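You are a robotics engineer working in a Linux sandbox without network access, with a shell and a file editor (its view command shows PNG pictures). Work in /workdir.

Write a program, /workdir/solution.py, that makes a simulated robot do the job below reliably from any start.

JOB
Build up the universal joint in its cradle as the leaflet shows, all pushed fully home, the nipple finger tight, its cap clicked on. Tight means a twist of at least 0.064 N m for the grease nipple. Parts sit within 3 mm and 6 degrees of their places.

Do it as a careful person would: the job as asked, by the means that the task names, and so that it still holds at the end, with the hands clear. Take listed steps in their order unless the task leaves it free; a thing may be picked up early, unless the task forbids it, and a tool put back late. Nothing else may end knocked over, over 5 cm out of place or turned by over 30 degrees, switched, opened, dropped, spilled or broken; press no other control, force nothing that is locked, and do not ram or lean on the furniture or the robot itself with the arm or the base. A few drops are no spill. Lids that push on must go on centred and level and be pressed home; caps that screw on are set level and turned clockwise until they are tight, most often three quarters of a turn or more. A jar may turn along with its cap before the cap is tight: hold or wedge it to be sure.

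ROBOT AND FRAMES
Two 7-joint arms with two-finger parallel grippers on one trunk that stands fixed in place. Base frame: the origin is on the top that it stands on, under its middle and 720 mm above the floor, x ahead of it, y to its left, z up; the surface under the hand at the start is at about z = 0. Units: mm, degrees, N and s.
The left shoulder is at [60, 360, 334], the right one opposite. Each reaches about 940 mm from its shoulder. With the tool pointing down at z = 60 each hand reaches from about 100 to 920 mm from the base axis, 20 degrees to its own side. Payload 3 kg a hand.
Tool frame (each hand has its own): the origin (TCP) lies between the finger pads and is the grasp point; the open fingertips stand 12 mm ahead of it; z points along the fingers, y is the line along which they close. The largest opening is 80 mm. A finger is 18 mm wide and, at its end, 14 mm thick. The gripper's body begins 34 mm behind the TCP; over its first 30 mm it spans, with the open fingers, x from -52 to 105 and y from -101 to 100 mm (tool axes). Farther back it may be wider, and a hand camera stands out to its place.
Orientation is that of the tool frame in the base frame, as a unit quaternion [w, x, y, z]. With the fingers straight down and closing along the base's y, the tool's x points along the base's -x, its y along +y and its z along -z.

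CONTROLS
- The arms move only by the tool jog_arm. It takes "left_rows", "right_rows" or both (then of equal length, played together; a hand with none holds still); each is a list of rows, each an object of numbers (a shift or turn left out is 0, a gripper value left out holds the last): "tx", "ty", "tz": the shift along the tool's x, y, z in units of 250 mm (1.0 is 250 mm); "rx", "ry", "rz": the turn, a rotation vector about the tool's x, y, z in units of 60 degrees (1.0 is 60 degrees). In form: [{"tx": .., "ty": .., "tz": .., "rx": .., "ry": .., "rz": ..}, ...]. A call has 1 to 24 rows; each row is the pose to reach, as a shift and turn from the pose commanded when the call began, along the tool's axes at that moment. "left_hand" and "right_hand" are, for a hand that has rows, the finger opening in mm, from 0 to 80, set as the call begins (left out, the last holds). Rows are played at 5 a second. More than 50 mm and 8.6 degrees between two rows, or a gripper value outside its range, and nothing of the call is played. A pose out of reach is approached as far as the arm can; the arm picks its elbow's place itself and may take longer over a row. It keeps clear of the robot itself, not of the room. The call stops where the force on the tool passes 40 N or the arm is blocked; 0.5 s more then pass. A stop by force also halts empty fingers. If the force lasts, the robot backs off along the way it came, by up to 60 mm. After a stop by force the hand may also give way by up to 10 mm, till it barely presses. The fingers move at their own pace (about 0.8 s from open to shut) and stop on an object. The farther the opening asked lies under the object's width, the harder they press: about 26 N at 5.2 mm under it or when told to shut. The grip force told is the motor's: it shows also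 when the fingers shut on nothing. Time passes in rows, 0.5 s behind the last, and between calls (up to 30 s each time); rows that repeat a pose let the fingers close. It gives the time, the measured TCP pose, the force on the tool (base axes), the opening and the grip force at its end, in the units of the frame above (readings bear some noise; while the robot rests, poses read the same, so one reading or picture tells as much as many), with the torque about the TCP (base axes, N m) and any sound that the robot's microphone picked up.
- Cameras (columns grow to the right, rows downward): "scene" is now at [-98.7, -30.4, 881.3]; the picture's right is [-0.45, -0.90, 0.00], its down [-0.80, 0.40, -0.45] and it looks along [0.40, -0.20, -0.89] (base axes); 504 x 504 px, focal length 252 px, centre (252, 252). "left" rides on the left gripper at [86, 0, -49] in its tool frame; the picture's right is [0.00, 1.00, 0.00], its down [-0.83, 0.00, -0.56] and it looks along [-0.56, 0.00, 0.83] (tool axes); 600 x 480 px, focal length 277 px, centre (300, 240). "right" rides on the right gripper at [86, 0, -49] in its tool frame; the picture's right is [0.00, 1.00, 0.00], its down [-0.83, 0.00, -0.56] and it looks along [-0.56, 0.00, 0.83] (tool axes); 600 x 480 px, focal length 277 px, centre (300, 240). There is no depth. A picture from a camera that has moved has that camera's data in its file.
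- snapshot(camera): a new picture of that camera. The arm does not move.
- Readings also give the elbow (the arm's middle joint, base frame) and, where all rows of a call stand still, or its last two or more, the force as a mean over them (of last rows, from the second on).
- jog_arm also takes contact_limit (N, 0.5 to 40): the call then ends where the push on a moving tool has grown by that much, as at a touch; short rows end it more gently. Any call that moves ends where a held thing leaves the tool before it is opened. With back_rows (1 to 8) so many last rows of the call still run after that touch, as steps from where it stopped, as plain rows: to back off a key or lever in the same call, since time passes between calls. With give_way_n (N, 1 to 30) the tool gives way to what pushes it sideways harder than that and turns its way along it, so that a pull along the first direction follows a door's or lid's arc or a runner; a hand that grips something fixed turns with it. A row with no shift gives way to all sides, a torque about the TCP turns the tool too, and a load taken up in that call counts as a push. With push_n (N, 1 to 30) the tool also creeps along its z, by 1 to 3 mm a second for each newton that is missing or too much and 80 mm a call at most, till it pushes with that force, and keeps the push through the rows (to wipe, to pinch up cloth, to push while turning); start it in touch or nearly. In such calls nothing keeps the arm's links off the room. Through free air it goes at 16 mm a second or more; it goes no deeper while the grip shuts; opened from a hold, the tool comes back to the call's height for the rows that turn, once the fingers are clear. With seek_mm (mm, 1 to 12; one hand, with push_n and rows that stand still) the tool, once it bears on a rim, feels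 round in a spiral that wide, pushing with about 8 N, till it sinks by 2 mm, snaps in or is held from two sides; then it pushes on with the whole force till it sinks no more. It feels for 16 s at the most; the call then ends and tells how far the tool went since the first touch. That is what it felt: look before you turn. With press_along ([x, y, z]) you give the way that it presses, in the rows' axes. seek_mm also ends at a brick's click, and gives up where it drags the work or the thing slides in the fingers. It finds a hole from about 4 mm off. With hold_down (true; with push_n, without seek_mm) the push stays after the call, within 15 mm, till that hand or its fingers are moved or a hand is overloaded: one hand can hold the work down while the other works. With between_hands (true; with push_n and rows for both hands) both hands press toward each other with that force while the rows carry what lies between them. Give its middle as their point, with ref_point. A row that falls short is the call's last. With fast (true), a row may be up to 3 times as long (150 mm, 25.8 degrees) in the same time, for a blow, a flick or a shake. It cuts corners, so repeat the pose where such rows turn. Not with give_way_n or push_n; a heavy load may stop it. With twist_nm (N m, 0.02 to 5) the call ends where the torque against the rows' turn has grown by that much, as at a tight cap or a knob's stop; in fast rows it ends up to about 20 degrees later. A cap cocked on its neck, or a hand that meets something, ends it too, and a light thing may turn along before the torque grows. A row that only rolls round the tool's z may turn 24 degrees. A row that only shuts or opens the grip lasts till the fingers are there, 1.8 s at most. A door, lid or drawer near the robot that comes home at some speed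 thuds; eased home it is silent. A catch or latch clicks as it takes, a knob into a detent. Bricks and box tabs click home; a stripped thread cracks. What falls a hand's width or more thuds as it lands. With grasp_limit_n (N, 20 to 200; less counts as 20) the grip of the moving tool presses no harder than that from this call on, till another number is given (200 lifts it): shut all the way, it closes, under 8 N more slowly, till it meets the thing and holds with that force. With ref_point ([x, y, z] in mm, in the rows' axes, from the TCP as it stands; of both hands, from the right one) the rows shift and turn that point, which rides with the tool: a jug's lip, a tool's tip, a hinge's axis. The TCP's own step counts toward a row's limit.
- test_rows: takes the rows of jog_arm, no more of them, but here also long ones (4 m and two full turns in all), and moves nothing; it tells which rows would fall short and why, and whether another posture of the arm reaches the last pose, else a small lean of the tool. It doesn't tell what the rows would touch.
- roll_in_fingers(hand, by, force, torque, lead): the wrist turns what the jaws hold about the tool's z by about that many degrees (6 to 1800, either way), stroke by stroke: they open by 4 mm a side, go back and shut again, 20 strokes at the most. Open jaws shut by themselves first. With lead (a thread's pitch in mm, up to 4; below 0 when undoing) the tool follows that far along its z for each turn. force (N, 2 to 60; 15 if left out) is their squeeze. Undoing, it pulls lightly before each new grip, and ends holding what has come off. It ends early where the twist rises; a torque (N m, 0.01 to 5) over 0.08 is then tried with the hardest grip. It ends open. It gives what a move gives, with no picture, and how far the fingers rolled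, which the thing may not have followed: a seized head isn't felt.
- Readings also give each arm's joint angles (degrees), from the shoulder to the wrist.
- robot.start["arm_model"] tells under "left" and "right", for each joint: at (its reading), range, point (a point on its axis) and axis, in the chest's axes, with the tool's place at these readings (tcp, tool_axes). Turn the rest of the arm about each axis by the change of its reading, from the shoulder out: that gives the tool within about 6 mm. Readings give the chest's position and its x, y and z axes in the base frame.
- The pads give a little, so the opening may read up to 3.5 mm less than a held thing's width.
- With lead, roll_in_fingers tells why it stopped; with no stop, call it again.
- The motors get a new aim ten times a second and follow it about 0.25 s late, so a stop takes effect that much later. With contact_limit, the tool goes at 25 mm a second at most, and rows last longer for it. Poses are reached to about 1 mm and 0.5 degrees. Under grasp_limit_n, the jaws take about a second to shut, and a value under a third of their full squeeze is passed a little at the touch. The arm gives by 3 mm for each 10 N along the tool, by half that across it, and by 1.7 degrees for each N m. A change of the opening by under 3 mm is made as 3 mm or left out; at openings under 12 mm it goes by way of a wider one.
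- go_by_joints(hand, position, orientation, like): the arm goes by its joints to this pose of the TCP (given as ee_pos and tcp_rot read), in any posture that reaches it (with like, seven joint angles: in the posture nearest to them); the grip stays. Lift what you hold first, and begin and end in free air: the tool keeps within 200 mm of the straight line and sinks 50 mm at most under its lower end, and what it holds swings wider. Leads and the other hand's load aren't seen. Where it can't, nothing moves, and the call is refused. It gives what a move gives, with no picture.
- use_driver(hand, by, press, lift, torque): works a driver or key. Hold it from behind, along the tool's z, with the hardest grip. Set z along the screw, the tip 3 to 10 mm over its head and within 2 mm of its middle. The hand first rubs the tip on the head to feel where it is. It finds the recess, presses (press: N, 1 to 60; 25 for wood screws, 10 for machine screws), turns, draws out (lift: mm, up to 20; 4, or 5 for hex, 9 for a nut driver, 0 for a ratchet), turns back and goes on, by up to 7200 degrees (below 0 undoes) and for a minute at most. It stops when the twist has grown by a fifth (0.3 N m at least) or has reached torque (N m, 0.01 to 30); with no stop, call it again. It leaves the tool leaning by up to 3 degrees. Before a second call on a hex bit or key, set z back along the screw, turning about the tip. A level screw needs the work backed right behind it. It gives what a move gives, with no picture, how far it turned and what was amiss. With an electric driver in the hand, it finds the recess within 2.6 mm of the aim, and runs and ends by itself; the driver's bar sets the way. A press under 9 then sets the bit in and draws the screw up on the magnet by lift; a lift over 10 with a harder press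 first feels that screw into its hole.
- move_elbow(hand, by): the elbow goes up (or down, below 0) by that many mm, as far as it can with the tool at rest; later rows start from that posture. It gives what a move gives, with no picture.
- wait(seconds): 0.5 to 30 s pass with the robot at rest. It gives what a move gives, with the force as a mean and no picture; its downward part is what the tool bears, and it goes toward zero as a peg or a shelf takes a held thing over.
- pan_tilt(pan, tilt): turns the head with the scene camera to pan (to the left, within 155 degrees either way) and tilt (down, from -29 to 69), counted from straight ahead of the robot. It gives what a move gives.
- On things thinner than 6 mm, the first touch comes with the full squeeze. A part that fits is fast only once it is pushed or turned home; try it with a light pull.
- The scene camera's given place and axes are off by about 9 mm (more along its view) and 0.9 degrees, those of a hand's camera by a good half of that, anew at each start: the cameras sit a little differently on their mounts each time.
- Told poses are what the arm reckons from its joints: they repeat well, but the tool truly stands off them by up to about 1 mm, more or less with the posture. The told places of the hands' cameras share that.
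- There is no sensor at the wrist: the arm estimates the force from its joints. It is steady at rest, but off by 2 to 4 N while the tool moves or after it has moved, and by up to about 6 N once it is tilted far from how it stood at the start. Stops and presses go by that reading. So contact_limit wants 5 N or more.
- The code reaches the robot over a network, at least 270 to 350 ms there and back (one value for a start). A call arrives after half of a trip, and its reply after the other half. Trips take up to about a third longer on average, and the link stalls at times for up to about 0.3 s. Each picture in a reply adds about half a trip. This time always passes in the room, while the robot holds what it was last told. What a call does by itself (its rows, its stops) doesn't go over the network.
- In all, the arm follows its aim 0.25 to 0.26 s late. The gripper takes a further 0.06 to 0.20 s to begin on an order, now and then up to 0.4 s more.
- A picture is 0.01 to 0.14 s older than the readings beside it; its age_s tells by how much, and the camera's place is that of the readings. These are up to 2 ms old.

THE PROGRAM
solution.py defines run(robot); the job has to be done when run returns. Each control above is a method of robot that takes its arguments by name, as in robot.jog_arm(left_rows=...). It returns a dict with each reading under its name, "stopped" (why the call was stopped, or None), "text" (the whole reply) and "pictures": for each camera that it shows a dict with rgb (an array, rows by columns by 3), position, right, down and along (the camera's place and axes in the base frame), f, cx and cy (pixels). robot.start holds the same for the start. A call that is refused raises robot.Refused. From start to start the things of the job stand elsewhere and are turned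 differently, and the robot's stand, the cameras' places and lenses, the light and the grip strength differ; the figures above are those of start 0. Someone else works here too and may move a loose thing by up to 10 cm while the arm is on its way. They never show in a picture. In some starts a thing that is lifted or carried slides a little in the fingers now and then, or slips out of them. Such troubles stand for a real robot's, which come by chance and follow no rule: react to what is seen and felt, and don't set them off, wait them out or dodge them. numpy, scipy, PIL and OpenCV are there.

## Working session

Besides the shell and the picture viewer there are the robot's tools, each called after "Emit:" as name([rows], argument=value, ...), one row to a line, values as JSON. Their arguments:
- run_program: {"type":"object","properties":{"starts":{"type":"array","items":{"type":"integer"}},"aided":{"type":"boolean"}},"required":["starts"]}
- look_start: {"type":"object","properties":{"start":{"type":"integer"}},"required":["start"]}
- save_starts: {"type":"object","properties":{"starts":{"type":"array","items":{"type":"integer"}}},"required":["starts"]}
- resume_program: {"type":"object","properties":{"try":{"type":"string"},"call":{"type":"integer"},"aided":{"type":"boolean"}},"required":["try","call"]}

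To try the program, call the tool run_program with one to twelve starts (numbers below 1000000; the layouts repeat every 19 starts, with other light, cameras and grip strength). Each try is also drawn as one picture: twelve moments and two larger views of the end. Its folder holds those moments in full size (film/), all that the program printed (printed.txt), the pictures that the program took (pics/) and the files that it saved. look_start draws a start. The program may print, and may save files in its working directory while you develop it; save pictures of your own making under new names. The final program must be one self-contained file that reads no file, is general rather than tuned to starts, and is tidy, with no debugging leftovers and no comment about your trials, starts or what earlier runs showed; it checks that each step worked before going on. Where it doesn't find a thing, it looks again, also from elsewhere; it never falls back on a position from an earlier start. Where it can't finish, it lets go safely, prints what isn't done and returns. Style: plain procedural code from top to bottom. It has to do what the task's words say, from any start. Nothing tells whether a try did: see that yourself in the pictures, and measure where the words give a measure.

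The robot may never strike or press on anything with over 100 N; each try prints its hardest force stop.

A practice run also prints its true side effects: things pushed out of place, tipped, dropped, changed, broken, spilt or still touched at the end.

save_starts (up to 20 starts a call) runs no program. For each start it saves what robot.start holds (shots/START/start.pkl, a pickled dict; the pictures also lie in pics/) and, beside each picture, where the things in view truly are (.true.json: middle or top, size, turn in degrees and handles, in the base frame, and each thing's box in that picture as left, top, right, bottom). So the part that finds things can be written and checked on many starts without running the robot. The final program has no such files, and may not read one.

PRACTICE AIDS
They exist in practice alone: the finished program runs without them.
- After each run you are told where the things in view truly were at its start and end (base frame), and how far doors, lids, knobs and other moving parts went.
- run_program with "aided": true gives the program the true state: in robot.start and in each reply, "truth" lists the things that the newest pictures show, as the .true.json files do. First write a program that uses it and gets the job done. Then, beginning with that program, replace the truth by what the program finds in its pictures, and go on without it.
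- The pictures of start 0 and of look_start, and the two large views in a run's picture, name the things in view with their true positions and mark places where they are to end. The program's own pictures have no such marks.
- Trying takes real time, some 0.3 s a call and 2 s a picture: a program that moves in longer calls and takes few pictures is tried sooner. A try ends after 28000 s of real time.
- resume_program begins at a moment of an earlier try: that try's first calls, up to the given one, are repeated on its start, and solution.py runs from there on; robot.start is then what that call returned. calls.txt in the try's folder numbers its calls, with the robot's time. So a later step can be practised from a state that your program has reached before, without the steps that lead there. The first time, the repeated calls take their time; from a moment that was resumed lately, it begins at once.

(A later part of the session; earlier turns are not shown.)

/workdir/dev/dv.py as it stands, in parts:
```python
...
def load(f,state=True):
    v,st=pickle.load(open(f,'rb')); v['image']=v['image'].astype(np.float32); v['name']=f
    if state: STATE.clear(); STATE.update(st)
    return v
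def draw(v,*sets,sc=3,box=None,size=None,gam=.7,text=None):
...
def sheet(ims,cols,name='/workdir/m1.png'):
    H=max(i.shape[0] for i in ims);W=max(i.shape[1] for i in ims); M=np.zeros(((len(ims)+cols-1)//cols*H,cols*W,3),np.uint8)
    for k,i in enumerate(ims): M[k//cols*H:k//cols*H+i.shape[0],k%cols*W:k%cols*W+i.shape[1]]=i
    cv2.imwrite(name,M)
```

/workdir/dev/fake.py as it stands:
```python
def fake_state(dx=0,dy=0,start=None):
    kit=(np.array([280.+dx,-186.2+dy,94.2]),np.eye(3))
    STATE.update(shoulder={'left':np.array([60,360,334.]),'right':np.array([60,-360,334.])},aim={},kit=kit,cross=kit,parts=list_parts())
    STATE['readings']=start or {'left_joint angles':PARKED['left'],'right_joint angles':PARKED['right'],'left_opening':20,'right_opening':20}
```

```bash
cd /workdir; cat src/80_steps.py src/90_run.py src/dev_helpers.py; cat dev/lg.sh dev/mock.py dev/ed.py dev/dv.py dev/embed.py
```

```text
# ---------------------------------------------------------------- the steps

def withdraw(robot, hand, opening=None):
    """Backs the tool out along its fingers, first opening them if asked."""
    here = aimed_pose(hand)
    waiting = [] if opening is None else [(here, 1)] * 4
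    move(robot, hand, *waiting, (backed(here, 22), 8), (backed(here, 60), 20), opening=opening)


def come_down(robot, hand, goal, opening, tolerance):
    """Lines the tool up over a goal and lowers it there. Tells whether nothing was in the way."""
    above = backed(goal, min(30, length(goal[0] - aimed_pose(hand)[0])))
    there = (move(robot, hand, (above, 5), (backed(goal, 6), 5), (goal, 2), opening=opening, contact_limit=8)
             and settle(robot, hand, tolerance))
    if not there:
        withdraw(robot, hand)
    return there


def pick_up(robot, part):
    """Takes a part from where it rests or hangs, in a grip that suits its next seat."""
    kind = part["kind"]
    axis, options = plan_carry(part)
    hand, stroke = begin_best(robot, options)
    if hand is None:
        return
    stroke = [compose(inverse(pose_of(part)), pose) for pose in stroke]
    view = take_view(robot, hand)
    if not (check_seat(view, part) if part["on"] == "cross" else measure_resting(view, part)):
        part["on"] = None
        return
    _, grasp, free, away = (compose(pose_of(part), pose) for pose in stroke)
    if not come_down(robot, hand, grasp, OPENING[kind], 0.9 if kind in RINGS else 1.4):
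        return
    if abs(set_fingers(robot, hand, 0) - WIDTH[kind] + 1) > 2.5:
        withdraw(robot, hand, OPENING[kind])
        return
    if part["on"] == "kit":
        part["rest"] = part["pose"]
    note_pose(part, hand, pose_of(part))
    part.update(pose=(part["pose"][0] * [1, 0, 1], part["pose"][1]), seat=axis, home=False)
    move(robot, hand, (free, 7), (away, 23))


def seating_pose(part, distance):
    """The tool pose, turned as little as can be, that puts a held part on the line of its seat."""
    centre, axes = seat(part["seat"], distance)
    tool = aimed_pose(part["on"])[1]
    tool = swing(tool @ part["pose"][1][:, 2], axes[:, 2]) @ tool
    return centre - tool @ part["pose"][0], tool


def slide_on(robot, part):
    """Moves a held part in along its seat. A ring goes in small circles, so that its bore finds the journal."""
    hand, kind = part["on"], part["kind"]
    start, near, end = (seating_pose(part, distance) for distance in (CLEAR[kind], CLEAR[kind] - 4, TAKEN_TO[kind]))
    if kind in RINGS:
        distances = np.linspace(CLEAR[kind] - 4, TAKEN_TO[kind], 25)[1:]
        radii = np.interp(distances, (JOURNAL_END - 6.7, JOURNAL_END - 5), (0, 1.5))
        offsets = circle(1, 4) @ seat(part["seat"], 0)[1].T
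        poses = [shifted(seating_pose(part, distances[k]), offsets[k % 4] * radii[k]) for k in range(24)]
        if move(robot, hand, (start, 2), (near, 2), contact_limit=8):
            jog(robot, hand, poses, contact_limit=12)
    else:
        step = max(0.9, (CLEAR[kind] - TAKEN_TO[kind]) / 20)
        move(robot, hand, (start, 2), (end, step), contact_limit=16 if kind == "cap" else 8)


def put_on(robot, part):
    """Takes a held part to its seat, slides or presses it on and lets go."""
    hand, kind = part["on"], part["kind"]
    for axis in [part["seat"]] + seats_for(part)[1:]:
        if part["on"] == hand and begin_best(robot, place_options(hand, part, axis, inverse(part["pose"])))[0]:
            break
    else:
        put_back(robot, part)
        return
    part["seat"] = axis
    view = take_view(robot, hand)
    measure_held(view, part)
    if not measure_cross(view):
        find_cross_again(robot, [hand])
        return
    if not come_down(robot, hand, seating_pose(part, CLEAR[kind]), None, 1.2) or part["on"] != hand:
        return
    view = take_view(robot, hand)
    measure_cross(view)
    measure_held(view, part, moved(cross_model() + CROSS_BODY, STATE["cross"]))
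    STATE["heard"] = ""
    start = seating_pose(part, CLEAR[kind])
    slide_on(robot, part)
    if part["on"] != hand:
        withdraw(robot, hand, RELEASE[kind])
        return
    distance = distance_out(pose_of(part), axis)
    print('   taken to', distance.round(2), STATE["heard"])  # DEV
    if distance > ENGAGED[kind]:
        move(robot, hand, (start, 4))
        withdraw(robot, hand)
        part["misses"] += 1
        if part["misses"] % 2 == 0:
            put_back(robot, part)
        return
    note_pose(part, "cross", seat(axis, distance))
    part["fast"] = "snap" in STATE["heard"]
    withdraw(robot, hand, RELEASE[kind])
    check_seat(take_view(robot, hand), part)


def at_goal(part):
    return part["on"] == "cross" and np.array_equal(part["seat"], part["goal"])


def check_seat(view, part, span=5):
    """Measures how far out a part sits, and notes whether it is home. Tells whether it was seen."""
    kind = part["kind"]
    measure_cross(view)
    expected = distance_out(pose_of(part), part["seat"])
    seen = measure_seated(view, part, max(expected - span, HOME[kind] - 1.5), max(expected, HOME[kind]) + span)
    part["home"] = (seen and distance_out(pose_of(part), part["seat"]) < HOME[kind] + 1.3
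                    and at_goal(part) and (part["fast"] or not part["seat"][2]))
    if not seen:
        part["on"] = None
    return seen


def line_up_push(robot, kind, axis, outer, inner, opening, without):
    """Brings the fingers down in front of a seat. Gives the hand and its pose in the frame of the seat."""
    strokes = [stroke for push in pushes_for(kind) for stroke in seat_strokes(axis, push, outer, inner)]
    hand, stroke = begin_best(robot, [option for hand in HANDS for option in ranked(hand, strokes, [opening], without)])
    if hand is not None:
        push = compose(inverse(seat(axis, outer)), stroke[1])
        if not measure_cross(take_view(robot, hand)):
            find_cross_again(robot, HANDS)
        elif come_down(robot, hand, compose(seat(axis, outer), push), opening, 1.2):
            return hand, push
    return None, None


def push_home(robot, part):
    """Pushes a part that hangs on its seat as far as it goes."""
    kind, axis = part["kind"], part["seat"]
    outer = max(distance_out(pose_of(part), axis) + 6, 0 if axis[2] else JOURNAL_END - 4)
    hand, push = line_up_push(robot, kind, axis, outer, HOME[kind], PUSH_OPENING[kind], [part])
    if hand is None:
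        return
    near, end = (compose(seat(axis, HOME[kind] + by), push) for by in (2, -7 if kind == "cap" else -2.3))
    move(robot, hand, (near, 2), (end, 0.8), contact_limit=18 if kind == "cap" else 8)
    distance = distance_out(compose(tool_pose(hand), inverse(push)), axis)
    print('   pushed to', distance.round(2), reading(hand, "wrist_force"))  # DEV
    note_pose(part, "cross", seat(axis, distance))
    part["fast"] = True
    clear = compose(seat(axis, distance + 4), push)
    move(robot, hand, (clear, 3), (backed(clear, 22), 8), (backed(clear, 60), 20))
    check_seat(take_view(robot, hand), part)


def slide_kit(robot, axis, by):
    """Slides the kit away from the end of a journal, with open fingers that bear on the two journals across it."""
    touch = JOURNAL_RADIUS - HALF["seal"]
    for _ in range(3):
        hand, push = line_up_push(robot, "seal", axis, touch + 6, touch + 1, 76, [])
        if hand is not None:
            distance = touch + 6
            for _ in range(3):
                missing = distance + by + 2 - touch
                if missing > 2:
                    ahead = shifted(aimed_pose(hand), -STATE["cross"][1] @ axis * missing)
                    move(robot, hand, (ahead, 3), contact_limit=32)
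                    distance = distance_out(compose(tool_pose(hand), inverse(push)), axis)
            clear = compose(seat(axis, distance + 6), push)
            move(robot, hand, (clear, 3), (backed(clear, 60), 15))
            for name in ("kit", "cross"):
                STATE[name] = compose(STATE[name], (axis * (distance + 2 - touch), np.eye(3)))
            find_cross_again(robot, HANDS)
            return


def make_room(robot):
    """Slides the kit by less than 5 cm if it stands so near the base of an arm that a journal is hard to reach."""
    centre, axes = STATE["cross"]
    facing = min(JOURNALS, key=lambda axis: axes[0] @ axis)
    part = STATE["parts"][0]
    if all(best_merit(place_options(hand, part, facing, grip)) < 0.5 for hand in HANDS for grip in grips_for("seal")):
        slide_kit(robot, facing, 36)
        slide_kit(robot, max(JOURNALS, key=lambda axis: centre[1] * axes[1] @ axis), 28)


def screw_in(robot, part):
    """Turns the nipple, which stands in its hole, until it is finger tight."""
    distance = distance_out(pose_of(part), Z)
    strokes = seat_strokes(Z, grips_for("nipple")[0], distance + 15, distance)
    strokes = [stroke[:3] + [spun(stroke[2], angle) for angle in (-50, 0, 50, 0)] + stroke[3:] for stroke in strokes]
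    hand, stroke = begin_best(robot, [option for hand in HANDS
                                      for option in ranked(hand, strokes, [OPENING["nipple"]], [part])])
    if hand is None:
        return
    grip = compose(inverse(seat(Z, distance)), stroke[2])
    if not (check_seat(take_view(robot, hand), part)
            and come_down(robot, hand, compose(pose_of(part), grip), OPENING["nipple"], 0.8)):
        return
    take_view(robot, hand)  # DEV
    for _ in range(4):
        reply = robot.roll_in_fingers(hand=hand, by=720, force=15, torque=0.1, lead=1.5)
        note_reply(hand, reply)
        debug('roll', hand, reply)  # DEV
        if reply["stopped"]:
            break
    part["fast"] = "torque asked" in str(reply["stopped"])
    note_pose(part, "cross", seat(Z, distance_out(compose(tool_pose(hand), inverse(grip)), Z)))
    withdraw(robot, hand)
    check_seat(take_view(robot, hand), part)


def find_cross_again(robot, hands):
    """Looks for the cross from higher up, in case the kit has been moved. Gives the picture, or None."""
    before = STATE["cross"]
    for view in look_from_above(robot, hands, [(before[0], 300)]):
        search_cross(view, 120)
        STATE["cross"] = fit_pose([view], cross_model(), STATE["cross"], np.array([5, 5, 0.3, 0.1, 0.1, 4]), cross_cover())
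        if support(view, moved(cross_model(), STATE["cross"]), cross_cover()) > 0.4:
            STATE["kit"] = compose(STATE["cross"], compose(inverse(before), STATE["kit"]))
            measure_kit([view])
            return view
        STATE["cross"] = before
    return None


def search_part(robot, part):
    view = find_cross_again(robot, HANDS)
    if view and part["kind"] == "cap":
        for _, pose in spot_cap(view)[:1]:
            note_pose(part, "kit", pose)
            return True
    return False


def put_back(robot, part):
    """Sets a held part down where it was picked up."""
    hand, kind = part["on"], part["kind"]
    if hand not in HANDS:
        return
    strokes = pick_strokes(dict(part, on="kit", pose=part["rest"]), inverse(part["pose"]))
    stroke = begin_best(robot, ranked(hand, [stroke[:2] for stroke in strokes], [RELEASE[kind]]))[1]
    if stroke:
        move(robot, hand, (stroke[1], 3), contact_limit=8)
        part.update(on="kit", pose=part["rest"])
        withdraw(robot, hand, RELEASE[kind])


def install(robot, part):
    """Brings a part home on its seat from wherever it is. Tells whether that worked."""
    STATE["tried"] = []
    for _ in range(14):
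        print('STEP', part["kind"], part["goal"], part["seat"], part["on"], STATE["readings"]["t"], 'calls', CALLS[0])  # DEV
        if part["on"] is None:
            if not search_part(robot, part):
                return dev_skip(robot, part)  # DEV
                return False
        elif part["on"] in HANDS:
            put_on(robot, part)
        elif not at_goal(part):
            pick_up(robot, part)
        elif part["kind"] == "nipple":
            screw_in(robot, part)
        else:
            push_home(robot, part)
        if part["home"]:
            return True
    return False


def inspect(robot):
    """Looks at the whole cross, and measures the outermost part on each journal."""
    outermost = {tuple(part["seat"]): part for part in parts_on("cross") if not part["seat"][2]}
    for view in look_from_above(robot, HANDS, [(STATE["cross"][0], 190)]):
        for part in outermost.values():
            check_seat(view, part, 25)


def finish(robot, parts):
    """Works on these parts until a look at the cross shows that they are all home. Gives one that is not, or None."""
    for _ in range(4):
        for part in parts:
            if not part["home"] and not install(robot, part):
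                return part
        inspect(robot)
        if all(part["home"] for part in parts):
            break
    return next((part for part in parts if not part["home"]), None)


def take_stock(start):
    STATE.update(readings=start, aim={}, heard="", tried=[], parts=list_parts())
    STATE["mount"] = {"scene": (np.zeros(3), np.eye(3)), "left": NOMINAL_MOUNT, "right": NOMINAL_MOUNT}
    STATE["shoulder"], STATE["told offset"] = {}, {}
    for hand in HANDS:
        STATE["shoulder"][hand] = np.add(start["chest position"], start["arm_model"][hand]["point"][0])
        told_tool = compose(told_camera(start["pictures"][hand]), inverse(NOMINAL_MOUNT))
        STATE["told offset"][hand] = told_tool[0] - reading(hand, "ee_pos")


def build_joint(robot):
    """Does the steps of the leaflet in their order. Gives what could not be done, or None."""
    overviews = find_kit(robot)
    if not overviews:
        return "the kit was not found, so nothing is fitted"
    measure_kit(overviews)
    spots = [spot for view in overviews for spot in spot_cap(view)]
    if spots:
        note_pose(STATE["parts"][-1], "kit", max(spots, key=lambda spot: spot[0])[1])
    make_room(robot)
    due = []
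    for kind in HOME:
        parts = [part for part in STATE["parts"] if part["kind"] == kind]
        for part, axis in zip(share_out(parts), JOURNALS) if len(parts) > 1 else [(parts[0], Z)]:
            part["goal"] = axis
            due.append(part)
        due = dev_filter(due)  # DEV
        failed = finish(robot, due)
        if failed:
            return f"a {failed['kind']} could not be fitted, and the steps after it are left undone"
    return None


def run(robot):
    robot = Counted(robot)  # DEV
    take_stock(robot.start)
    undone = build_joint(robot)
    for part in parts_on(*HANDS):
        put_back(robot, part)
    for hand in HANDS:
        park(robot, hand)
    print(f"Not finished: {undone}." if undone else "The universal joint is built up.")
    print('END', STATE["readings"]["t"], 'calls', CALLS[0])  # DEV
import pickle, time  # DEV
STD=('stopped','text','t','chest position','chest axes','head pan, tilt','truth','pictures','taken','stops so far')  # DEV
VERBOSE=[1]  # DEV
def debug(tag,hand,r,aim=None,joints=None):  # DEV
    ex={k:v for k,v in r.items() if k not in STD and not k.startswith('left_') and not k.startswith('right_') and 'joints allow' not in k and not k.startswith('stopped in')}  # DEV
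    e='' if aim is None else (tool_pose(hand)[0]-aim[0]).round(1).tolist()+[round(float(length(turn_vector(tool_pose(hand)[1]@aim[1].T))),1)]  # DEV
    if VERBOSE[0] or ex or r['stopped']:  # DEV
        print('  ',tag,hand[0],r['t'],r[hand+'_ee_pos'],'e',e,'F',r[hand+'_wrist_force'],'op',r[hand+'_opening'],r[hand+'_grip_force'],'J',[round(v) for v in r[hand+'_joint angles']],'' if joints is None else int(abs(np.array(r[hand+'_joint angles'])-joints).max()),ex or '',(r['stopped'] or '')[:70])  # DEV
def snap(robot,h,name):  # DEV
    r=robot.snapshot(camera=h)  # DEV
    pickle.dump((r['pictures'][h],{k:v for k,v in STATE['readings'].items() if k!='pictures'},r.get('truth')),open(name+'.pkl','wb'))  # DEV
    return r  # DEV
def near(r,p,d=30):  # DEV
    return [(t['name'],t['centre'],t['yaw'],t['tilt']) for t in r.get('truth') or [] if np.linalg.norm(np.array(t['centre'])-p)<d]  # DEV
KEPT=[0]  # DEV
def keep(view):  # DEV
    KEPT[0]+=1; view['n']=KEPT[0]  # DEV
    v={k:x for k,x in view.items()}; v['image']=np.clip(view['image']+.5,0,255).astype(np.uint8)  # DEV
    st={k:x for k,x in STATE.items() if k!='readings'}; st['readings']={k:x for k,x in STATE['readings'].items() if k not in ('pictures','truth')}  # DEV
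    pickle.dump((v,st),open(f'v{KEPT[0]:03d}.pkl','wb'))  # DEV
def shown(view,tubes,cover=()):  # DEV
    P=outline(view,tubes,cover)[0]  # DEV
    if 'n' in view and len(P):  # DEV
        with open('marks.pkl','ab') as f: pickle.dump((view['n'],project(view,P)),f)  # DEV
CALLS=[0]  # DEV
class Counted:  # DEV
    def __init__(s,r): s.r=r; s.start=r.start; s.Refused=r.Refused  # DEV
    def __getattr__(s,n):  # DEV
        def f(**k):  # DEV
            CALLS[0]+=1; return getattr(s.r,n)(**k)  # DEV
        return f  # DEV
def dev_filter(due): return due  # DEV
def dev_skip(robot, part):  # DEV
    print('LOST', part["kind"], part["goal"], STATE["readings"]["t"])  # DEV
    for dy in (-130, 0, 130):  # DEV
        for view in look_from_above(robot, HANDS, [(place(STATE["kit"], [20, dy, BOARD_TOP]), 330)]):  # DEV
            print('   lost view', view['n'])  # DEV
            for t in robot.snapshot(camera=view['camera']).get('truth') or []:  # DEV
                if part["kind"].split()[-1] in t['name']: print('      ', t['name'], t['centre'], t.get('yaw'), t.get('tilt'))  # DEV
    part.update(home=True, on=None)  # DEV
    return True  # DEV
#!/bin/bash
# lg.sh RUNDIR from to
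f=/workdir/runs/$1/log.txt; [ -f $f ] || f=/workdir/runs/$1/printed.txt
sed -n "$2,$3p" $f | grep -v '^   goq . [0-9.]* .*[0-9]  $' | sed -e 's/J \[[^]]*\]//' -e 's/stopped in row/ROW/' -e 's/(left hand)//; s/(right hand)//; s/the force on the tool changed.*/FORCE/; s/  */ /g; s/, / /g' | cut -c1-${4:-190}
# mock.py dx dy [capx capy] : runs the planning with a kinematic stand-in and no pictures
import sys,pickle,glob,time,os
for f in sorted(glob.glob('/workdir/src/[0-8]*.py'))+['/workdir/src/dev_helpers.py','/workdir/src/90_run.py']: exec(compile(open(f).read(),f,'exec'))
np.set_printoptions(precision=2,suppress=True,linewidth=200)
A=[float(a) for a in sys.argv[1:] if a!='v']; VERBOSE[0]='v' in sys.argv
KIT=(np.array([280.+A[0],-186.2+A[1],94.2]),np.eye(3)); CAP=np.array(A[2:4] or [67,-38.])
class Mock:
    class Refused(Exception): pass
    def __init__(s):
        s.start=pickle.load(open('/workdir/shots/0/start.pkl','rb')); s.t=0; s.cpu=time.process_time(); s.think=0; s.hold=0
        s.q={h:np.array(s.start[h+'_joint angles']) for h in HANDS}; s.op={h:80. for h in HANDS}; s.cmd={}
    def reply(s,dt,**k):
        c=time.process_time()-s.cpu; s.think+=c; s.t+=dt+c
        if parts_on(*HANDS): s.hold+=dt+c
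        r={'t':round(s.t,1),'stopped':None,'text':'',**k}
        for h in HANDS:
            p,R=s.cmd.get(h) or tool_at(h,s.q[h]); x,y,z,w=Rotation.from_matrix(R).as_quat()
            r.update({h+'_ee_pos':p.round(1).tolist(),h+'_tcp_rot':[w,x,y,z],h+'_opening':s.op[h],h+'_grip_force':0,h+'_wrist_force':[0,0,0],h+'_joint angles':s.q[h].tolist()})
        s.cpu=time.process_time(); return r
    def go_by_joints(s,hand,position,orientation,like):
        d=abs(np.array(like)-s.q[hand]).max(); s.q[hand]=np.array(like); s.cmd[hand]=None; return s.reply(1.2+d/45)
    def test_rows(s,**k): s.t+=.35; return {'text':'ok'}
    def jog_arm(s,**k):
        t0=time.process_time()
        h='left' if 'left_rows' in k else 'right'; rows=k[h+'_rows']; assert 1<=len(rows)<=24
        base=s.cmd.get(h) or tool_at(h,s.q[h]); last=base; dt=.9
        for r in rows:
            p=compose(base,(np.array([r['tx'],r['ty'],r['tz']])*250,turn(np.array([r['rx'],r['ry'],r['rz']])*60)))
            d=length(p[0]-last[0]); assert d<=50 and length(turn_vector(p[1]@last[1].T))<=8.6; last=p
            dt+=max(.2,d/25 if 'contact_limit' in k else 0)
        Q=postures(h,last)
        if len(Q): s.q[h]=Q[length(Q-s.q[h]).argmin()]
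        else: print('OUT OF REACH',last[0])
        s.cmd[h]=last; o=k.get(h+'_hand'); extra={}
        if o is not None:
            near=[p for p in parts_on('kit','cross') if length(pose_of(p)[0]-last[0])<30 and not p['home']]
            s.op[h]=max(o,WIDTH[near[0]['kind']]-.7) if near else o
        if k.get('contact_limit')==16: extra['heard']='snap'
        s.cpu+=time.process_time()-t0
        return s.reply(dt,**extra)
    def roll_in_fingers(s,hand,**k):
        s.cmd[hand]=shifted(s.cmd[hand],-Z*2.5); return s.reply(90,stopped='torque asked')
R=Mock()
def take_view(robot,camera): R.t+=.5; PICS[0]+=1; return {'camera':camera}
PICS=[0]
def find_kit(robot):
    STATE['kit']=STATE['cross']=KIT; STATE['level']=94.2
    for hand in HANDS[::-1]:
        centre, own_side = STATE["cross"][0], -Y @ MIRROR[hand]
        targets = [(centre + own_side * 70, 350), (centre, 250), (centre + X * 45, 200), (centre - own_side * 35, 185)]
        assert look_from_above(robot, [hand], targets, (80, 55, 20, 70))
    return [1]
def spot_cap(v):
    p=KIT[0]+np.r_[CAP,BOARD_TOP+7]; p[2]-=15*(off_board(p)>0); return [(1,(p,np.eye(3)))]
def measure_cross(v): return True
def measure_kit(v): pass
def find_cross_again(robot,hands): return look_from_above(robot, hands, [(STATE['cross'][0], 300)])[0]
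def measure_resting(v,p): return True
def measure_held(v,p,c=()): return True
def measure_seated(v,p,lo,hi):
    note_pose(p,'cross',seat(p['seat'],max(distance_out(pose_of(p),p['seat']),HOME[p['kind']]))); return True
run(R); print('think',R.think,'hold',R.hold,'pics',PICS[0])
def rep(f,*pairs):
    p='/workdir/src/'+f; s=open(p).read()
    for a,b in zip(pairs[::2],pairs[1::2]):
        assert s.count(a)==1,(f,s.count(a),a)
        s=s.replace(a,b)
    open(p,'w').write(s)
def cut(f,start,end,new):
    p='/workdir/src/'+f; s=open(p).read()
    assert s.count(start)==1,(f,s.count(start),start)
    i=s.index(start); j=s.index(end,i+1) if end else len(s)
    open(p,'w').write(s[:i]+new+s[j:])
import sys,pickle,glob,time,os
for f in sorted(glob.glob('/workdir/src/[0-8]*.py'))+['/workdir/src/dev_helpers.py','/workdir/dev/fake.py']: exec(compile(open(f).read(),f,'exec'))
np.set_printoptions(precision=2,suppress=True,linewidth=200)
def old_view(f,h):
    p,r,t=pickle.load(open(f,'rb')); STATE['readings']=r; v=view_of(h,p); v['name']=f; return v
def start_offsets(s):
    st=pickle.load(open(f'/workdir/shots/{s}/start.pkl','rb')); STATE['readings']=st
    STATE['told offset']={h:compose(told_camera(st['pictures'][h]),inverse(NOMINAL_MOUNT))[0]-reading(h,'ee_pos') for h in HANDS}
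    STATE['mount']={h:NOMINAL_MOUNT for h in HANDS};STATE['mount']['scene']=(np.zeros(3),np.eye(3)); return st
def load(f,state=True):
    v,st=pickle.load(open(f,'rb')); v['image']=v['image'].astype(np.float32); v['name']=f
    if state: STATE.clear(); STATE.update(st)
    return v
def draw(v,*sets,sc=3,box=None,size=None,gam=.7,text=None):
    im=(255*(np.clip(v['image'],0,255)[:,:,::-1]/255.)**gam).astype(np.uint8)
    U=[project(v,P) for P in sets if len(P)]
    if box is None and size and U:
        c=(U[0].min(0)+U[0].max(0))/2; r=max((U[0].max(0)-U[0].min(0)).max()/2*1.25,25); box=[c[0]-r,c[1]-r,c[0]+r,c[1]+r]
    if box is None: box=[0,0,600,480]
    if size: sc=size/(box[2]-box[0])
    M=np.array([[sc,0,-box[0]*sc],[0,sc,-box[1]*sc]]); im=cv2.warpAffine(im,M,(round((box[2]-box[0])*sc),round((box[3]-box[1])*sc)),flags=cv2.INTER_CUBIC)
    for u,c in zip(U,((0,255,0),(255,0,255),(255,255,0))):
        for x,y in (u-box[:2])*sc: cv2.circle(im,(int(x*8),int(y*8)),7,c,-1,cv2.LINE_AA,3)
    cv2.putText(im,text or os.path.basename(v.get('name',''))[:-4],(3,12),0,.45,(0,255,255),1)
    return im
def sheet(ims,cols,name='/workdir/m1.png'):
    H=max(i.shape[0] for i in ims);W=max(i.shape[1] for i in ims); M=np.zeros(((len(ims)+cols-1)//cols*H,cols*W,3),np.uint8)
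    for k,i in enumerate(ims): M[k//cols*H:k//cols*H+i.shape[0],k%cols*W:k%cols*W+i.shape[1]]=i
    cv2.imwrite(name,M)
# embed.py file.pkl : prints code that restores STATE from a kept view
import sys,pickle,base64,zlib
v,st=pickle.load(open(sys.argv[1],'rb'))
st={k:x for k,x in st.items() if k!='readings'}
print("import base64,zlib\ndef restore(robot):\n    STATE.update(pickle.loads(zlib.decompress(base64.b64decode(%r)))); STATE['readings']=robot.start"%base64.b64encode(zlib.compress(pickle.dumps(st))).decode())
```

```bash
cd /workdir; cat > /tmp/a.py <<'EOF'
exec(open('/workdir/dev/dv.py').read())
ims=[]
for s,n in ((29,11),(29,12),(29,16),(29,51),(35,11),(35,17),(33,26),(26,86),(21,104)):
    v=load(f'/workdir/runs/025_start{s}/v{n:03d}.pkl'); ims.append(draw(v,sc=1,text=f'{s}:{n}'))
sheet(ims,3)
EOF
python3 /tmp/a.py; ls dev runs | head -80; nproc
```

```text
dev:
ba.py
build.sh
cal_left0.pkl
dv.py
e1.py
ed.py
edge.py
embed.py
exp.sh
fake.py
geo2.py
geo_cross.py
geo_fing.py
ik.py
kin.py
layouts.py
lg.sh
lib0.py
lib1.py
mock.py
mont.py
mount0.pkl
show.py
src_v1
t.py
t_c2.py
t_c3.py
t_cal.py
t_cap.py
t_cap2.py
t_cap3.py
t_col.py
t_cups.py
t_fing.py
t_held.py
t_kit.py
t_lens.py
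t_models.py
t_models2.py
t_models3.py
t_models4.py
t_probe.py
t_share.py
t_slot.py
t_spot.py
t_wb.py
x_probe.py
x_probe2.py
x_short.py
x_tol.py

runs:
002_start0
003_start0
004_start0
005_start0
006_start0
007_start0
008_start4
009_start4
010_start0
011_start0
012_start0
013_start0
014_start0
015_start0
017_start3
018_start3
018_start4
019_start3
020_start3
021_start3
022_start10
022_start2
022_start3
022_start4
023_start10
024_start10
025_start19
2Traceback (most recent call last):
  File "/tmp/a.py", line 4, in <module>
    v=load(f'/workdir/runs/025_start{s}/v{n:03d}.pkl'); ims.append(draw(v,sc=1,text=f'{s}:{n}'))
                                                                   ~~~~^^^^^^^^^^^^^^^^^^^^^^^^
  File "<string>", line 21, in draw
cv2.error: OpenCV(4.12.0) /io/opencv/modules/imgproc/src/imgwarp.cpp:2729: error: (-215:Assertion failed) (M0.type() == CV_32F || M0.type() == CV_64F) && M0.rows == 2 && M0.cols == 3 in function 'warpAffine'
```

View /workdir/m1.png

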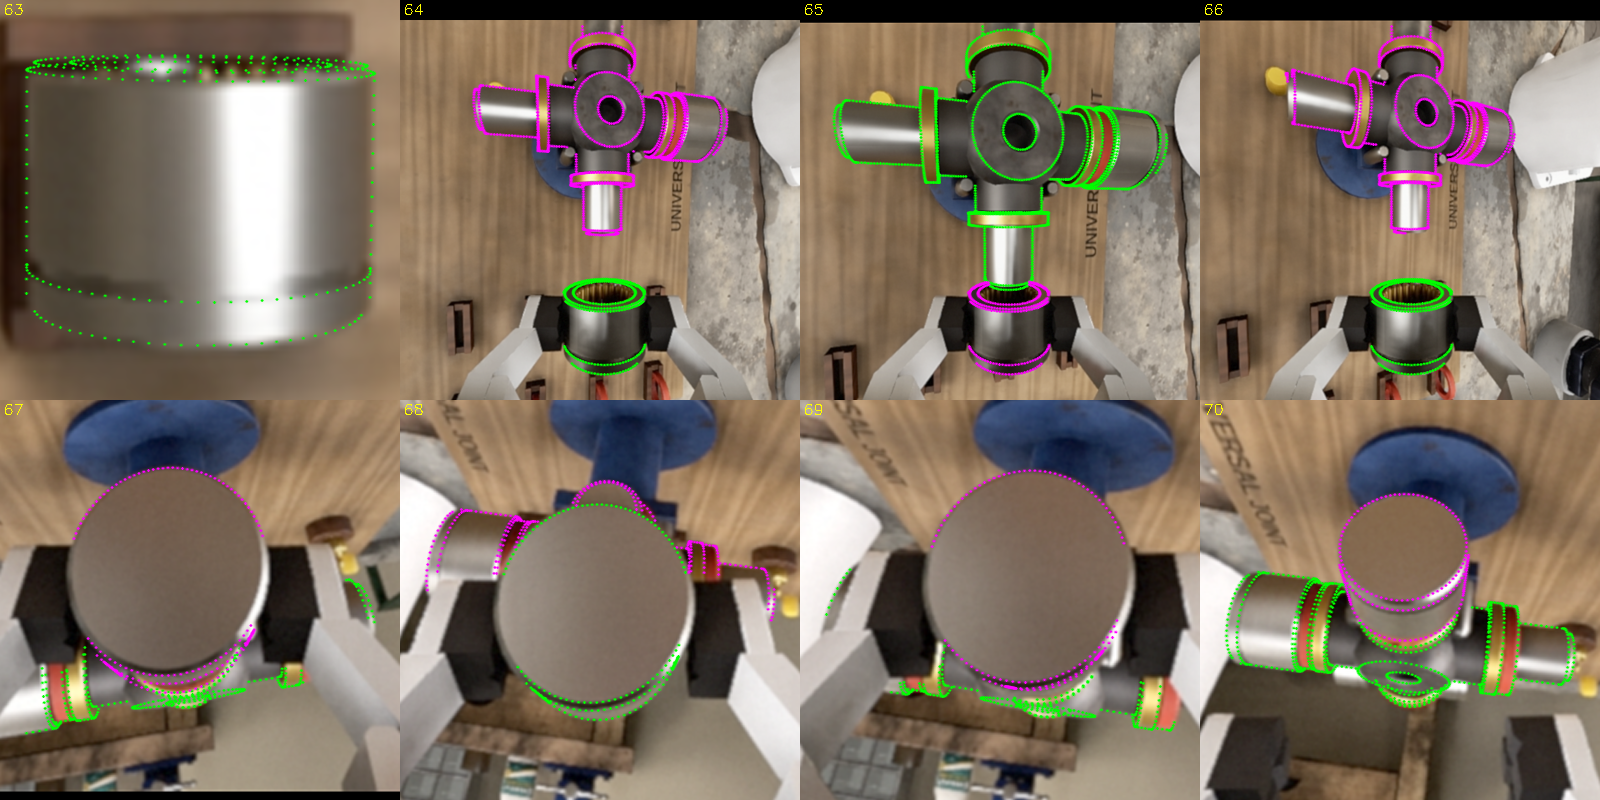

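```bash
cd /workdir; sed -i 's/sc=1,/sc=1.0,/' /tmp/a.py; python3 /tmp/a.py
```

```text
(no output)
```

View /workdir/m1.png

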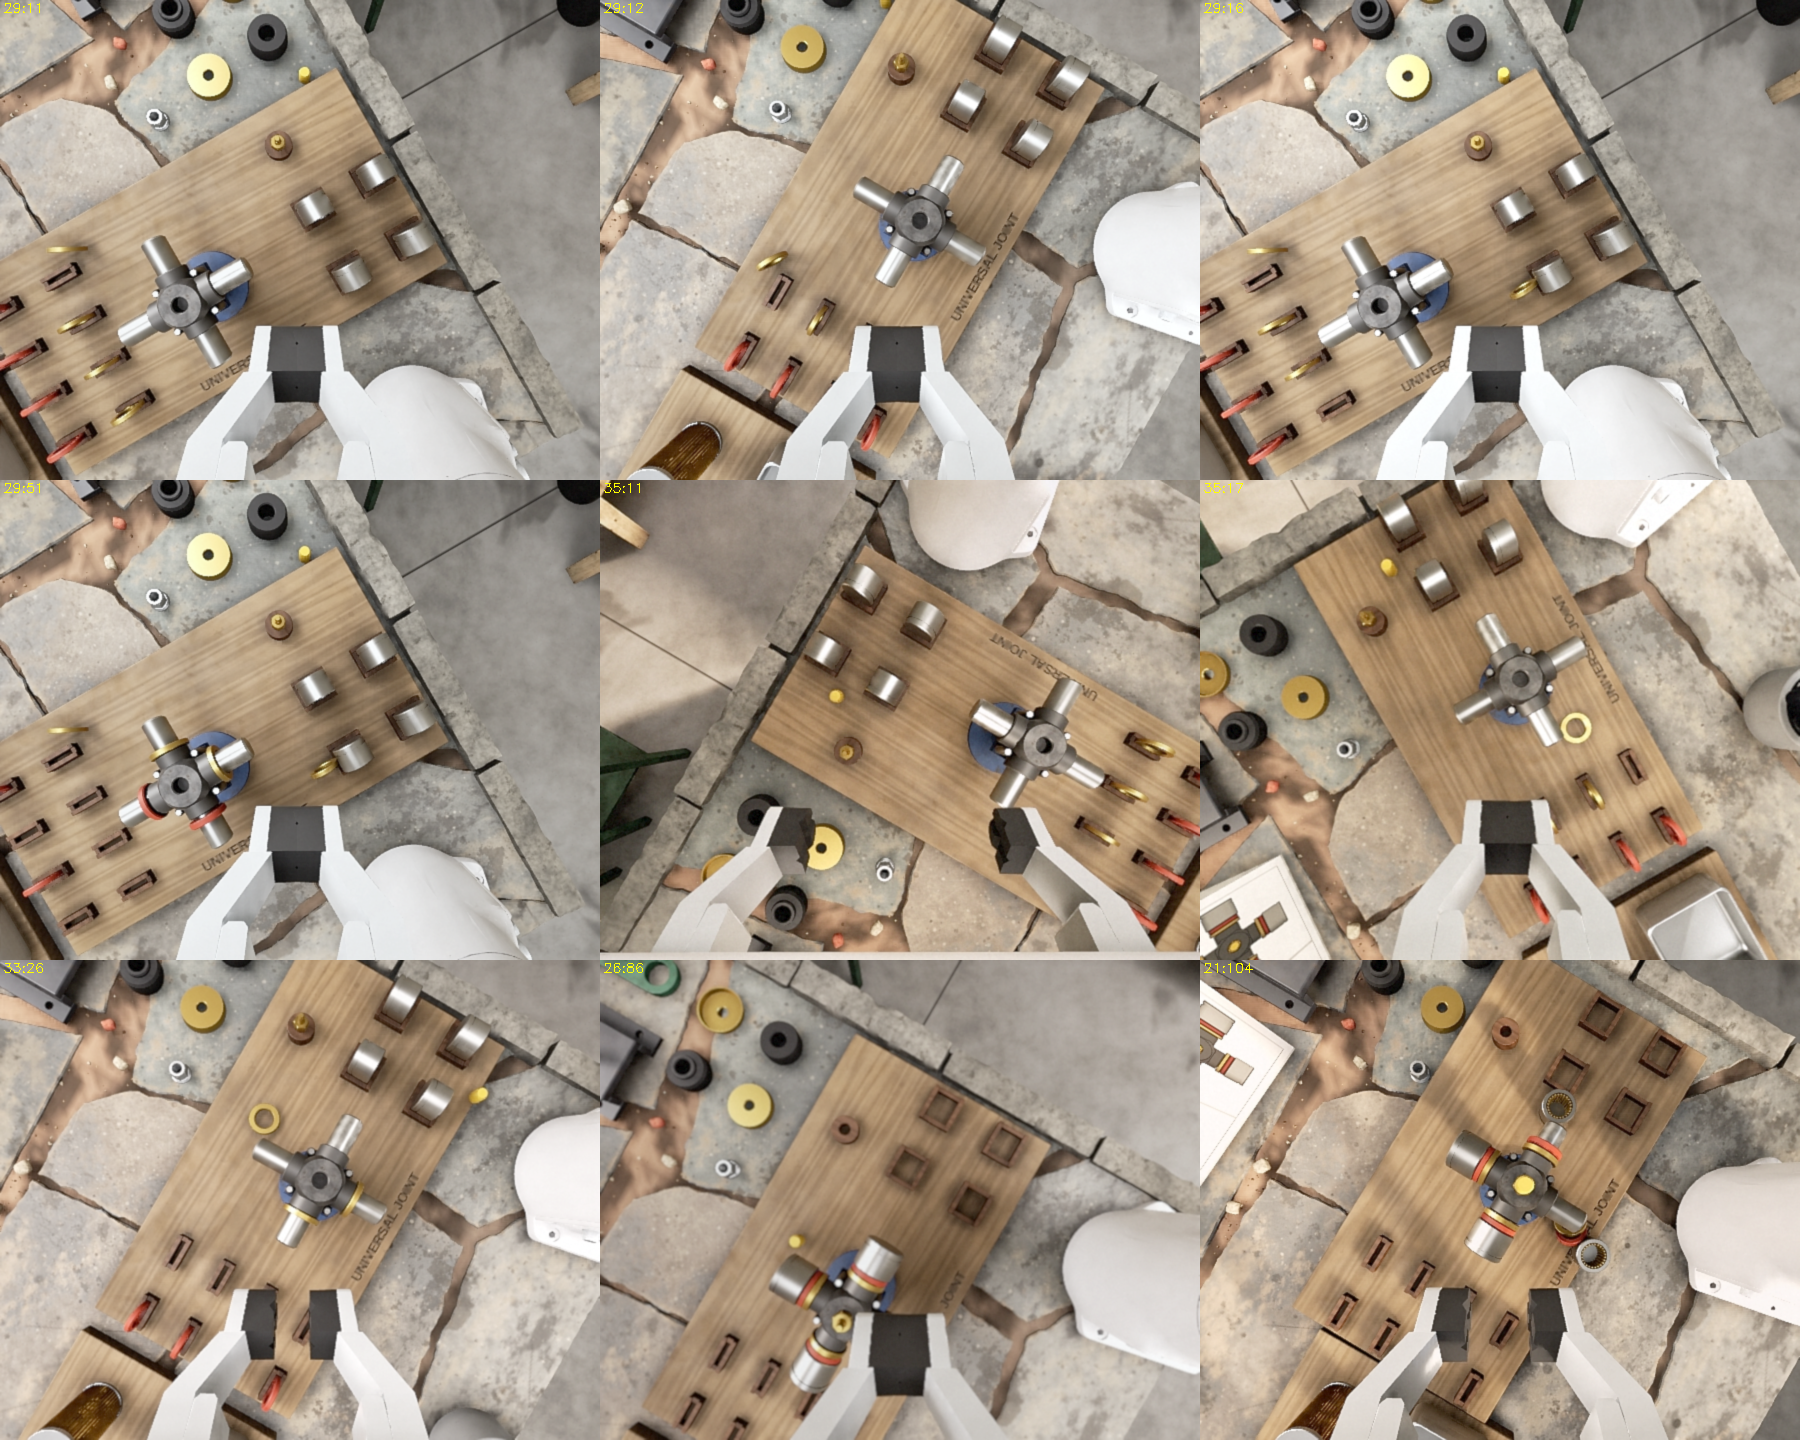

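```bash
cd /workdir; for s in 22 26 35; do echo == $s; grep -n -i -E "40 N|passed|overload|blocked" runs/025_start$s/printed.txt | cut -c1-260 | head; grep -n -i -E "force" runs/025_start$s/calls.txt | cut -c1-220 | head -20; done; head -c 1500 runs/025_start22/calls.txt; ls runs/025_start22 | head -20
```

```text
== 22
405:   jog l 576.8 [266.0, -412.5, 40.5] e [-0.0, 0.0, 0.1, 0.5] F [0.3, 1.7, 1.8] op 37.2 37.4 J [55, 68, 29, 66, -33, 40, -92]   stopped in row 2 (left hand): the force on the tool passed its limit a
== 26
391:   jog l 565.1 [265.6, -412.2, 41.5] e [0.5, 0.5, 0.9, 0.1] F [-2.4, 1.5, 2.5] op 37.2 28.5 J [55, 67, 29, 67, -33, 39, -92]   stopped in row 1 (left hand): the force on the tool passed its limit a
== 35
394:   jog l 526.7 [214.3, -412.4, 43.4] e [0.1, 0.8, 0.4, 0.4] F [0.5, 1.3, 0.3] op 36.7 35.7 J [54, 69, 33, 65, -9, 45, -111]   stopped in row 1 (left hand): the force on the tool passed its limit a
1 2.4 s go_by_joints
2 3.9 s go_by_joints
3 5.9 s go_by_joints
4 6.2 s test_rows
5 7.7 s jog_arm
6 8.0 s snapshot
7 10.5 s jog_arm
8 10.9 s snapshot
9 12.9 s jog_arm
10 13.3 s snapshot
11 15.3 s jog_arm
12 15.7 s snapshot
13 20.1 s go_by_joints
14 22.6 s go_by_joints
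15 25.3 s go_by_joints
16 27.9 s go_by_joints
17 28.2 s test_rows
18 30.4 s jog_arm
19 30.8 s snapshot
20 33.3 s jog_arm
21 33.6 s snapshot
22 35.6 s jog_arm
23 36.0 s snapshot
24 38.0 s jog_arm
25 38.3 s snapshot
26 45.0 s go_by_joints
27 47.1 s go_by_joints
28 47.4 s test_rows
29 47.8 s snapshot
30 51.9 s jog_arm
31 53.8 s jog_arm
32 56.0 s jog_arm
33 59.2 s go_by_joints
34 61.6 s go_by_joints
35 62.0 s test_rows
36 62.3 s snapshot
37 65.9 s jog_arm
38 66.3 s snapshot
39 68.3 s jog_arm
40 74.0 s jog_arm
41 77.1 s jog_arm
42 77.5 s snapshot
43 80.0 s go_by_joints
44 81.9 s go_by_joints
45 82.3 s test_rows
46 82.7 s snapshot
47 86.2 s jog_arm
48 91.1 s jog_arm
49 93.3 s jog_arm
50 93.7 s snapshot
51 96.5 s go_by_joints
52 98.6 s go_by_joints
53 99.0 s test_rows
54 99.3 s snapshot
55 103.4 s jog_arm
56 105.3 s jog_arm
57 107.5 s jog_arm
58 110.6 s go_by_joints
59 111.0 s test_rows
60 111.3 s snapshot
61 114.8 s jog_arm
62 115.2 s snapshot
63 117.3 s jog_arm
64 122.9 s jog_arm
65 125.8 s jog_arm
66 126.3 s snapshot
67 129.2 s go_by_joints
68 131.1 s go_by_joints
69 131.4 s test_rows
70 131.8 s snapshot
71 135.2 s jog_arm
72 139.9 s jog_arm
73 142.1 s jog_arm
74 142.5 s snapshot
75 144.7 s go_by_joints
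76 146.2 s gocalls.txt
film
film.png
marks.pkl
pics
printed.txt
solution.py
v001.pkl
v002.pkl
v003.pkl
v004.pkl
v005.pkl
v006.pkl
v007.pkl
v008.pkl
v009.pkl
v010.pkl
v011.pkl
v012.pkl
v013.pkl
```

```bash
cd /workdir; for s in 19 21 22 23 26 28 29 30 32 33 34 35; do echo == $s; grep -n -B1 -A1 "taken to" runs/025_start$s/printed.txt | grep "taken to" | awk '{printf "%s ", $4}'; echo; done; grep -h "STEP\|begin" runs/025_start19/printed.txt | head -70 | cut -c1-170
```

```text
== 19
54.7 53.99 54.52 54.7 57.92 56.74 57.66 57.71 55.51 78.35 54.92 57.5 54.48 27.82 34.44 
== 21
54.48 54.04 54.28 54.54 57.96 57.03 57.22 57.48 53.67 55.06 55.03 54.63 27.91 33.05 
== 22
54.45 53.97 54.39 64.93 58.05 57.58 57.56 58.01 58.07 53.22 55.4 54.66 53.1 28.48 34.4 
== 23
54.43 54.3 54.33 54.54 57.7 57.59 57.24 57.46 53.88 54.78 55.15 55.4 54.86 28.85 31.94 
== 26
54.2 54.15 54.03 54.77 57.42 57.51 57.55 57.3 54.29 55.18 53.17 53.78 28.18 
== 28
54.52 54.25 54.42 54.15 57.17 57.48 57.53 57.1 55.04 55.12 55.65 55.24 28.95 33.28 
== 29
54.22 53.69 63.67 62.68 57.6 57.18 57.98 
== 30
53.85 54.15 53.97 54.68 57.97 56.88 57.09 57.11 55.21 52.96 55.42 52.94 55.04 28.15 32.05 
== 32
53.92 54.69 53.91 54.15 56.9 57.95 57.21 57.34 54.81 55.09 55.91 54.64 28.89 34.34 
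== 33
54.2 54.73 54.96 57.28 57.73 57.92 57.83 56.13 55.5 53.84 55.82 28.04 33.71 
== 34
53.29 54.47 54.75 53.97 57.18 60.8 54.2 75.07 55.65 54.64 54.32 28.41 41.73 32.53 
== 35
53.93 54.58 57.76 57.18 57.06 57.67 54.67 54.99 56.23 55.95 28.37 33.84 
   begin right merit 0.97 at [ 329.1 -238.7  355.1] z [-0.48 -0.28 -0.83] x [-0.72 -0.41  0.56]
   begin left merit 0.95 at [ 350.7 -116.1  355.7] z [-0.56  0.   -0.83] x [-0.83  0.    0.56]
STEP dust ring [-1. -0. -0.] None kit 36.3 calls 25
   begin left merit 1.14 at [321.5 -59.1  40.5] z [-0. -0. -1.] x [ 0.  1. -0.]
STEP dust ring [-1. -0. -0.] [-1. -0. -0.] left 54.0 calls 32
   begin left merit 0.92 at [ 209.7 -164.2  101.5] z [ 0. -0. -1.] x [-0. -1.  0.]
STEP dust ring [-1. -0. -0.] [-1. -0. -0.] cross 74.4 calls 42
   begin left merit 0.97 at [ 210.5 -185.9   97.7] z [ 0.  0. -1.] x [ 1. -0.  0.]
STEP dust ring [0. 1. 0.] None kit 90.2 calls 50
   begin left merit 1.28 at [206.1 -58.4  40.6] z [-0. -0. -1.] x [ 0.  1. -0.]
STEP dust ring [0. 1. 0.] [0. 1. 0.] left 104.2 calls 57
   begin left merit 0.98 at [ 303.5 -114.8  100.8] z [ 0. -0. -1.] x [-1.  0. -0.]
STEP dust ring [0. 1. 0.] [0. 1. 0.] cross 122.1 calls 66
   begin left merit 0.98 at [ 280.7 -114.2   98.2] z [ 0. -0. -1.] x [ 0.  1. -0.]
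STEP dust ring [1. 0. 0.] None kit 138.6 calls 74
   begin left merit 1.16 at [263.7 -54.9  45.9] z [-0.   -0.26 -0.97] x [ 0.    0.97 -0.26]
STEP dust ring [1. 0. 0.] [1. 0. 0.] left 151.8 calls 81
   begin left merit 0.97 at [ 351.8 -207.1  101.4] z [ 0.  0. -1.] x [0.01 1.   0.  ]
STEP dust ring [1. 0. 0.] [1. 0. 0.] cross 169.5 calls 90
   begin left merit 0.97 at [ 353.1 -186.9   97.2] z [-0. -0. -1.] x [-1.    0.02  0.  ]
STEP dust ring [-0. -1. -0.] None kit 185.9 calls 98
   begin left merit 1.27 at [379.8 -59.2  40.5] z [-0. -0. -1.] x [ 0.  1. -0.]
STEP dust ring [-0. -1. -0.] [-0. -1. -0.] left 200.2 calls 105
   begin left merit 0.96 at [ 257.9 -256.6   99.4] z [ 0. -0. -1.] x [ 1.   -0.02  0.  ]
STEP dust ring [-0. -1. -0.] [-0. -1. -0.] cross 218.9 calls 115
   begin left merit 0.96 at [ 280.  -257.3   97.9] z [-0.  0. -1.] x [0.01 1.   0.  ]
   begin left merit 0.93 at [ 332.4 -223.3  187.7] z [-0.48  0.28 -0.83] x [-0.72  0.41  0.56]
STEP seal [-1. -0. -0.] None kit 239.7 calls 126
   begin left merit 1.14 at [379.4  21.2  40. ] z [-0. -0. -1.] x [ 0.  1. -0.]
STEP seal [-1. -0. -0.] [-1. -0. -0.] left 255.7 calls 133
   begin left merit 0.91 at [ 209.8 -162.5  101.4] z [-0. -0. -1.] x [-0.02 -1.    0.  ]
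STEP seal [-1. -0. -0.] [-1. -0. -0.] cross 276.3 calls 143
   begin left merit 0.98 at [ 205.6 -185.4   97.3] z [ 0.  0. -1.] x [ 1.   -0.01  0.  ]
STEP seal [0. 1. 0.] None kit 292.5 calls 151
   begin left merit 1.09 at [206.6  21.6  40. ] z [-0. -0. -1.] x [ 0.  1. -0.]
STEP seal [0. 1. 0.] [0. 1. 0.] left 310.8 calls 161
   begin left merit 0.98 at [ 303.5 -114.8  100.3] z [-0.01 -0.   -1.  ] x [-1.    0.    0.01]
STEP seal [0. 1. 0.] [0. 1. 0.] cross 334.5 calls 173
   begin left merit 0.98 at [ 281.7 -114.    97.4] z [ 0. -0. -1.] x [ 0.01  1.   -0.  ]
STEP seal [0. 1. 0.] [0. 1. 0.] cross 350.6 calls 181
   begin left merit 0.86 at [ 283.1 -113.7   97.9] z [-0.26  0.   -0.97] x [ 0.02  1.   -0.  ]
STEP seal [1. 0. 0.] None kit 364.1 calls 188
   begin left merit 1.24 at [264.   21.7  40. ] z [-0. -0. -1.] x [ 0.  1. -0.]
STEP seal [1. 0. 0.] [1. 0. 0.] left 377.8 calls 195
   begin left merit 0.96 at [ 351.7 -208.1  101.3] z [ 0. -0. -1.] x [ 0.01  1.   -0.  ]
STEP seal [1. 0. 0.] [1. 0. 0.] cross 395.9 calls 204
   begin left merit 0.97 at [ 356.8 -187.4   97.4] z [ 0. -0. -1.] x [-1.    0.02 -0.  ]
STEP seal [-0. -1. -0.] None kit 412.6 calls 212
   begin left merit 1.26 at [321.6  21.4  40. ] z [-0. -0. -1.] x [ 0.  1. -0.]
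STEP seal [-0. -1. -0.] [-0. -1. -0.] left 427.0 calls 219
   begin left merit 0.96 at [ 256.9 -256.2  100.8] z [ 0.  0. -1.] x [ 1.   -0.02  0.  ]
STEP seal [-0. -1. -0.] [-0. -1. -0.] cross 446.6 calls 229
   begin left merit 0.96 at [ 280.1 -260.9   97.9] z [-0.  0. -1.] x [0.02 1.   0.  ]
   begin left merit 0.93 at [ 332.5 -223.4  187.6] z [-0.48  0.28 -0.83] x [-0.72  0.41  0.56]
STEP cup [-1. -0. -0.] None kit 467.0 calls 240
   begin left merit 0.59 at [ 299.6 -334.1   42.1] z [-0.5  -0.11 -0.86] x [-0.87  0.07  0.5 ]
STEP cup [-1. -0. -0.] [-1. -0. -0.] left 484.7 calls 246
   begin left merit 0.55 at [ 198.9 -182.8  101.7] z [ 0.5  -0.13 -0.86] x [0.87 0.04 0.5 ]
STEP cup [0. 1. 0.] None kit 507.0 calls 255
   begin left merit 0.70 at [ 215.5 -336.3   41.7] z [-0.34  0.12 -0.93] x [ 0.94  0.04 -0.34]
STEP cup [0. 1. 0.] [0. 1. 0.] left 522.1 calls 262
   begin left merit 0.83 at [ 281.8 -104.4  100.9] z [ 0.12 -0.34 -0.93] x [ 0.06  0.94 -0.34]
STEP cup [0. 1. 0.] [0. 1. 0.] left 538.5 calls 272
   begin left merit 0.81 at [ 283.  -104.8  100.4] z [-0.13 -0.32 -0.94] x [-0.03  0.95 -0.32]
STEP cup [0. 1. 0.] [0. 1. 0.] cross 555.1 calls 280
   begin left merit 0.98 at [ 281.6 -100.4   97.5] z [-0.  0. -1.] x [0.01 1.   0.  ]
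STEP cup [1. 0. 0.] None kit 569.3 calls 288
   begin left merit 0.59 at [ 214.5 -412.8   43.2] z [-0.34 -0.24 -0.91] x [ 0.94 -0.09 -0.33]
STEP cup [1. 0. 0.] [1. 0. 0.] left 584.5 calls 295
   begin left merit 0.81 at [ 362.8 -187.   103. ] z [-0.35  0.01 -0.94] x [ 0.94 -0.02 -0.35]
```

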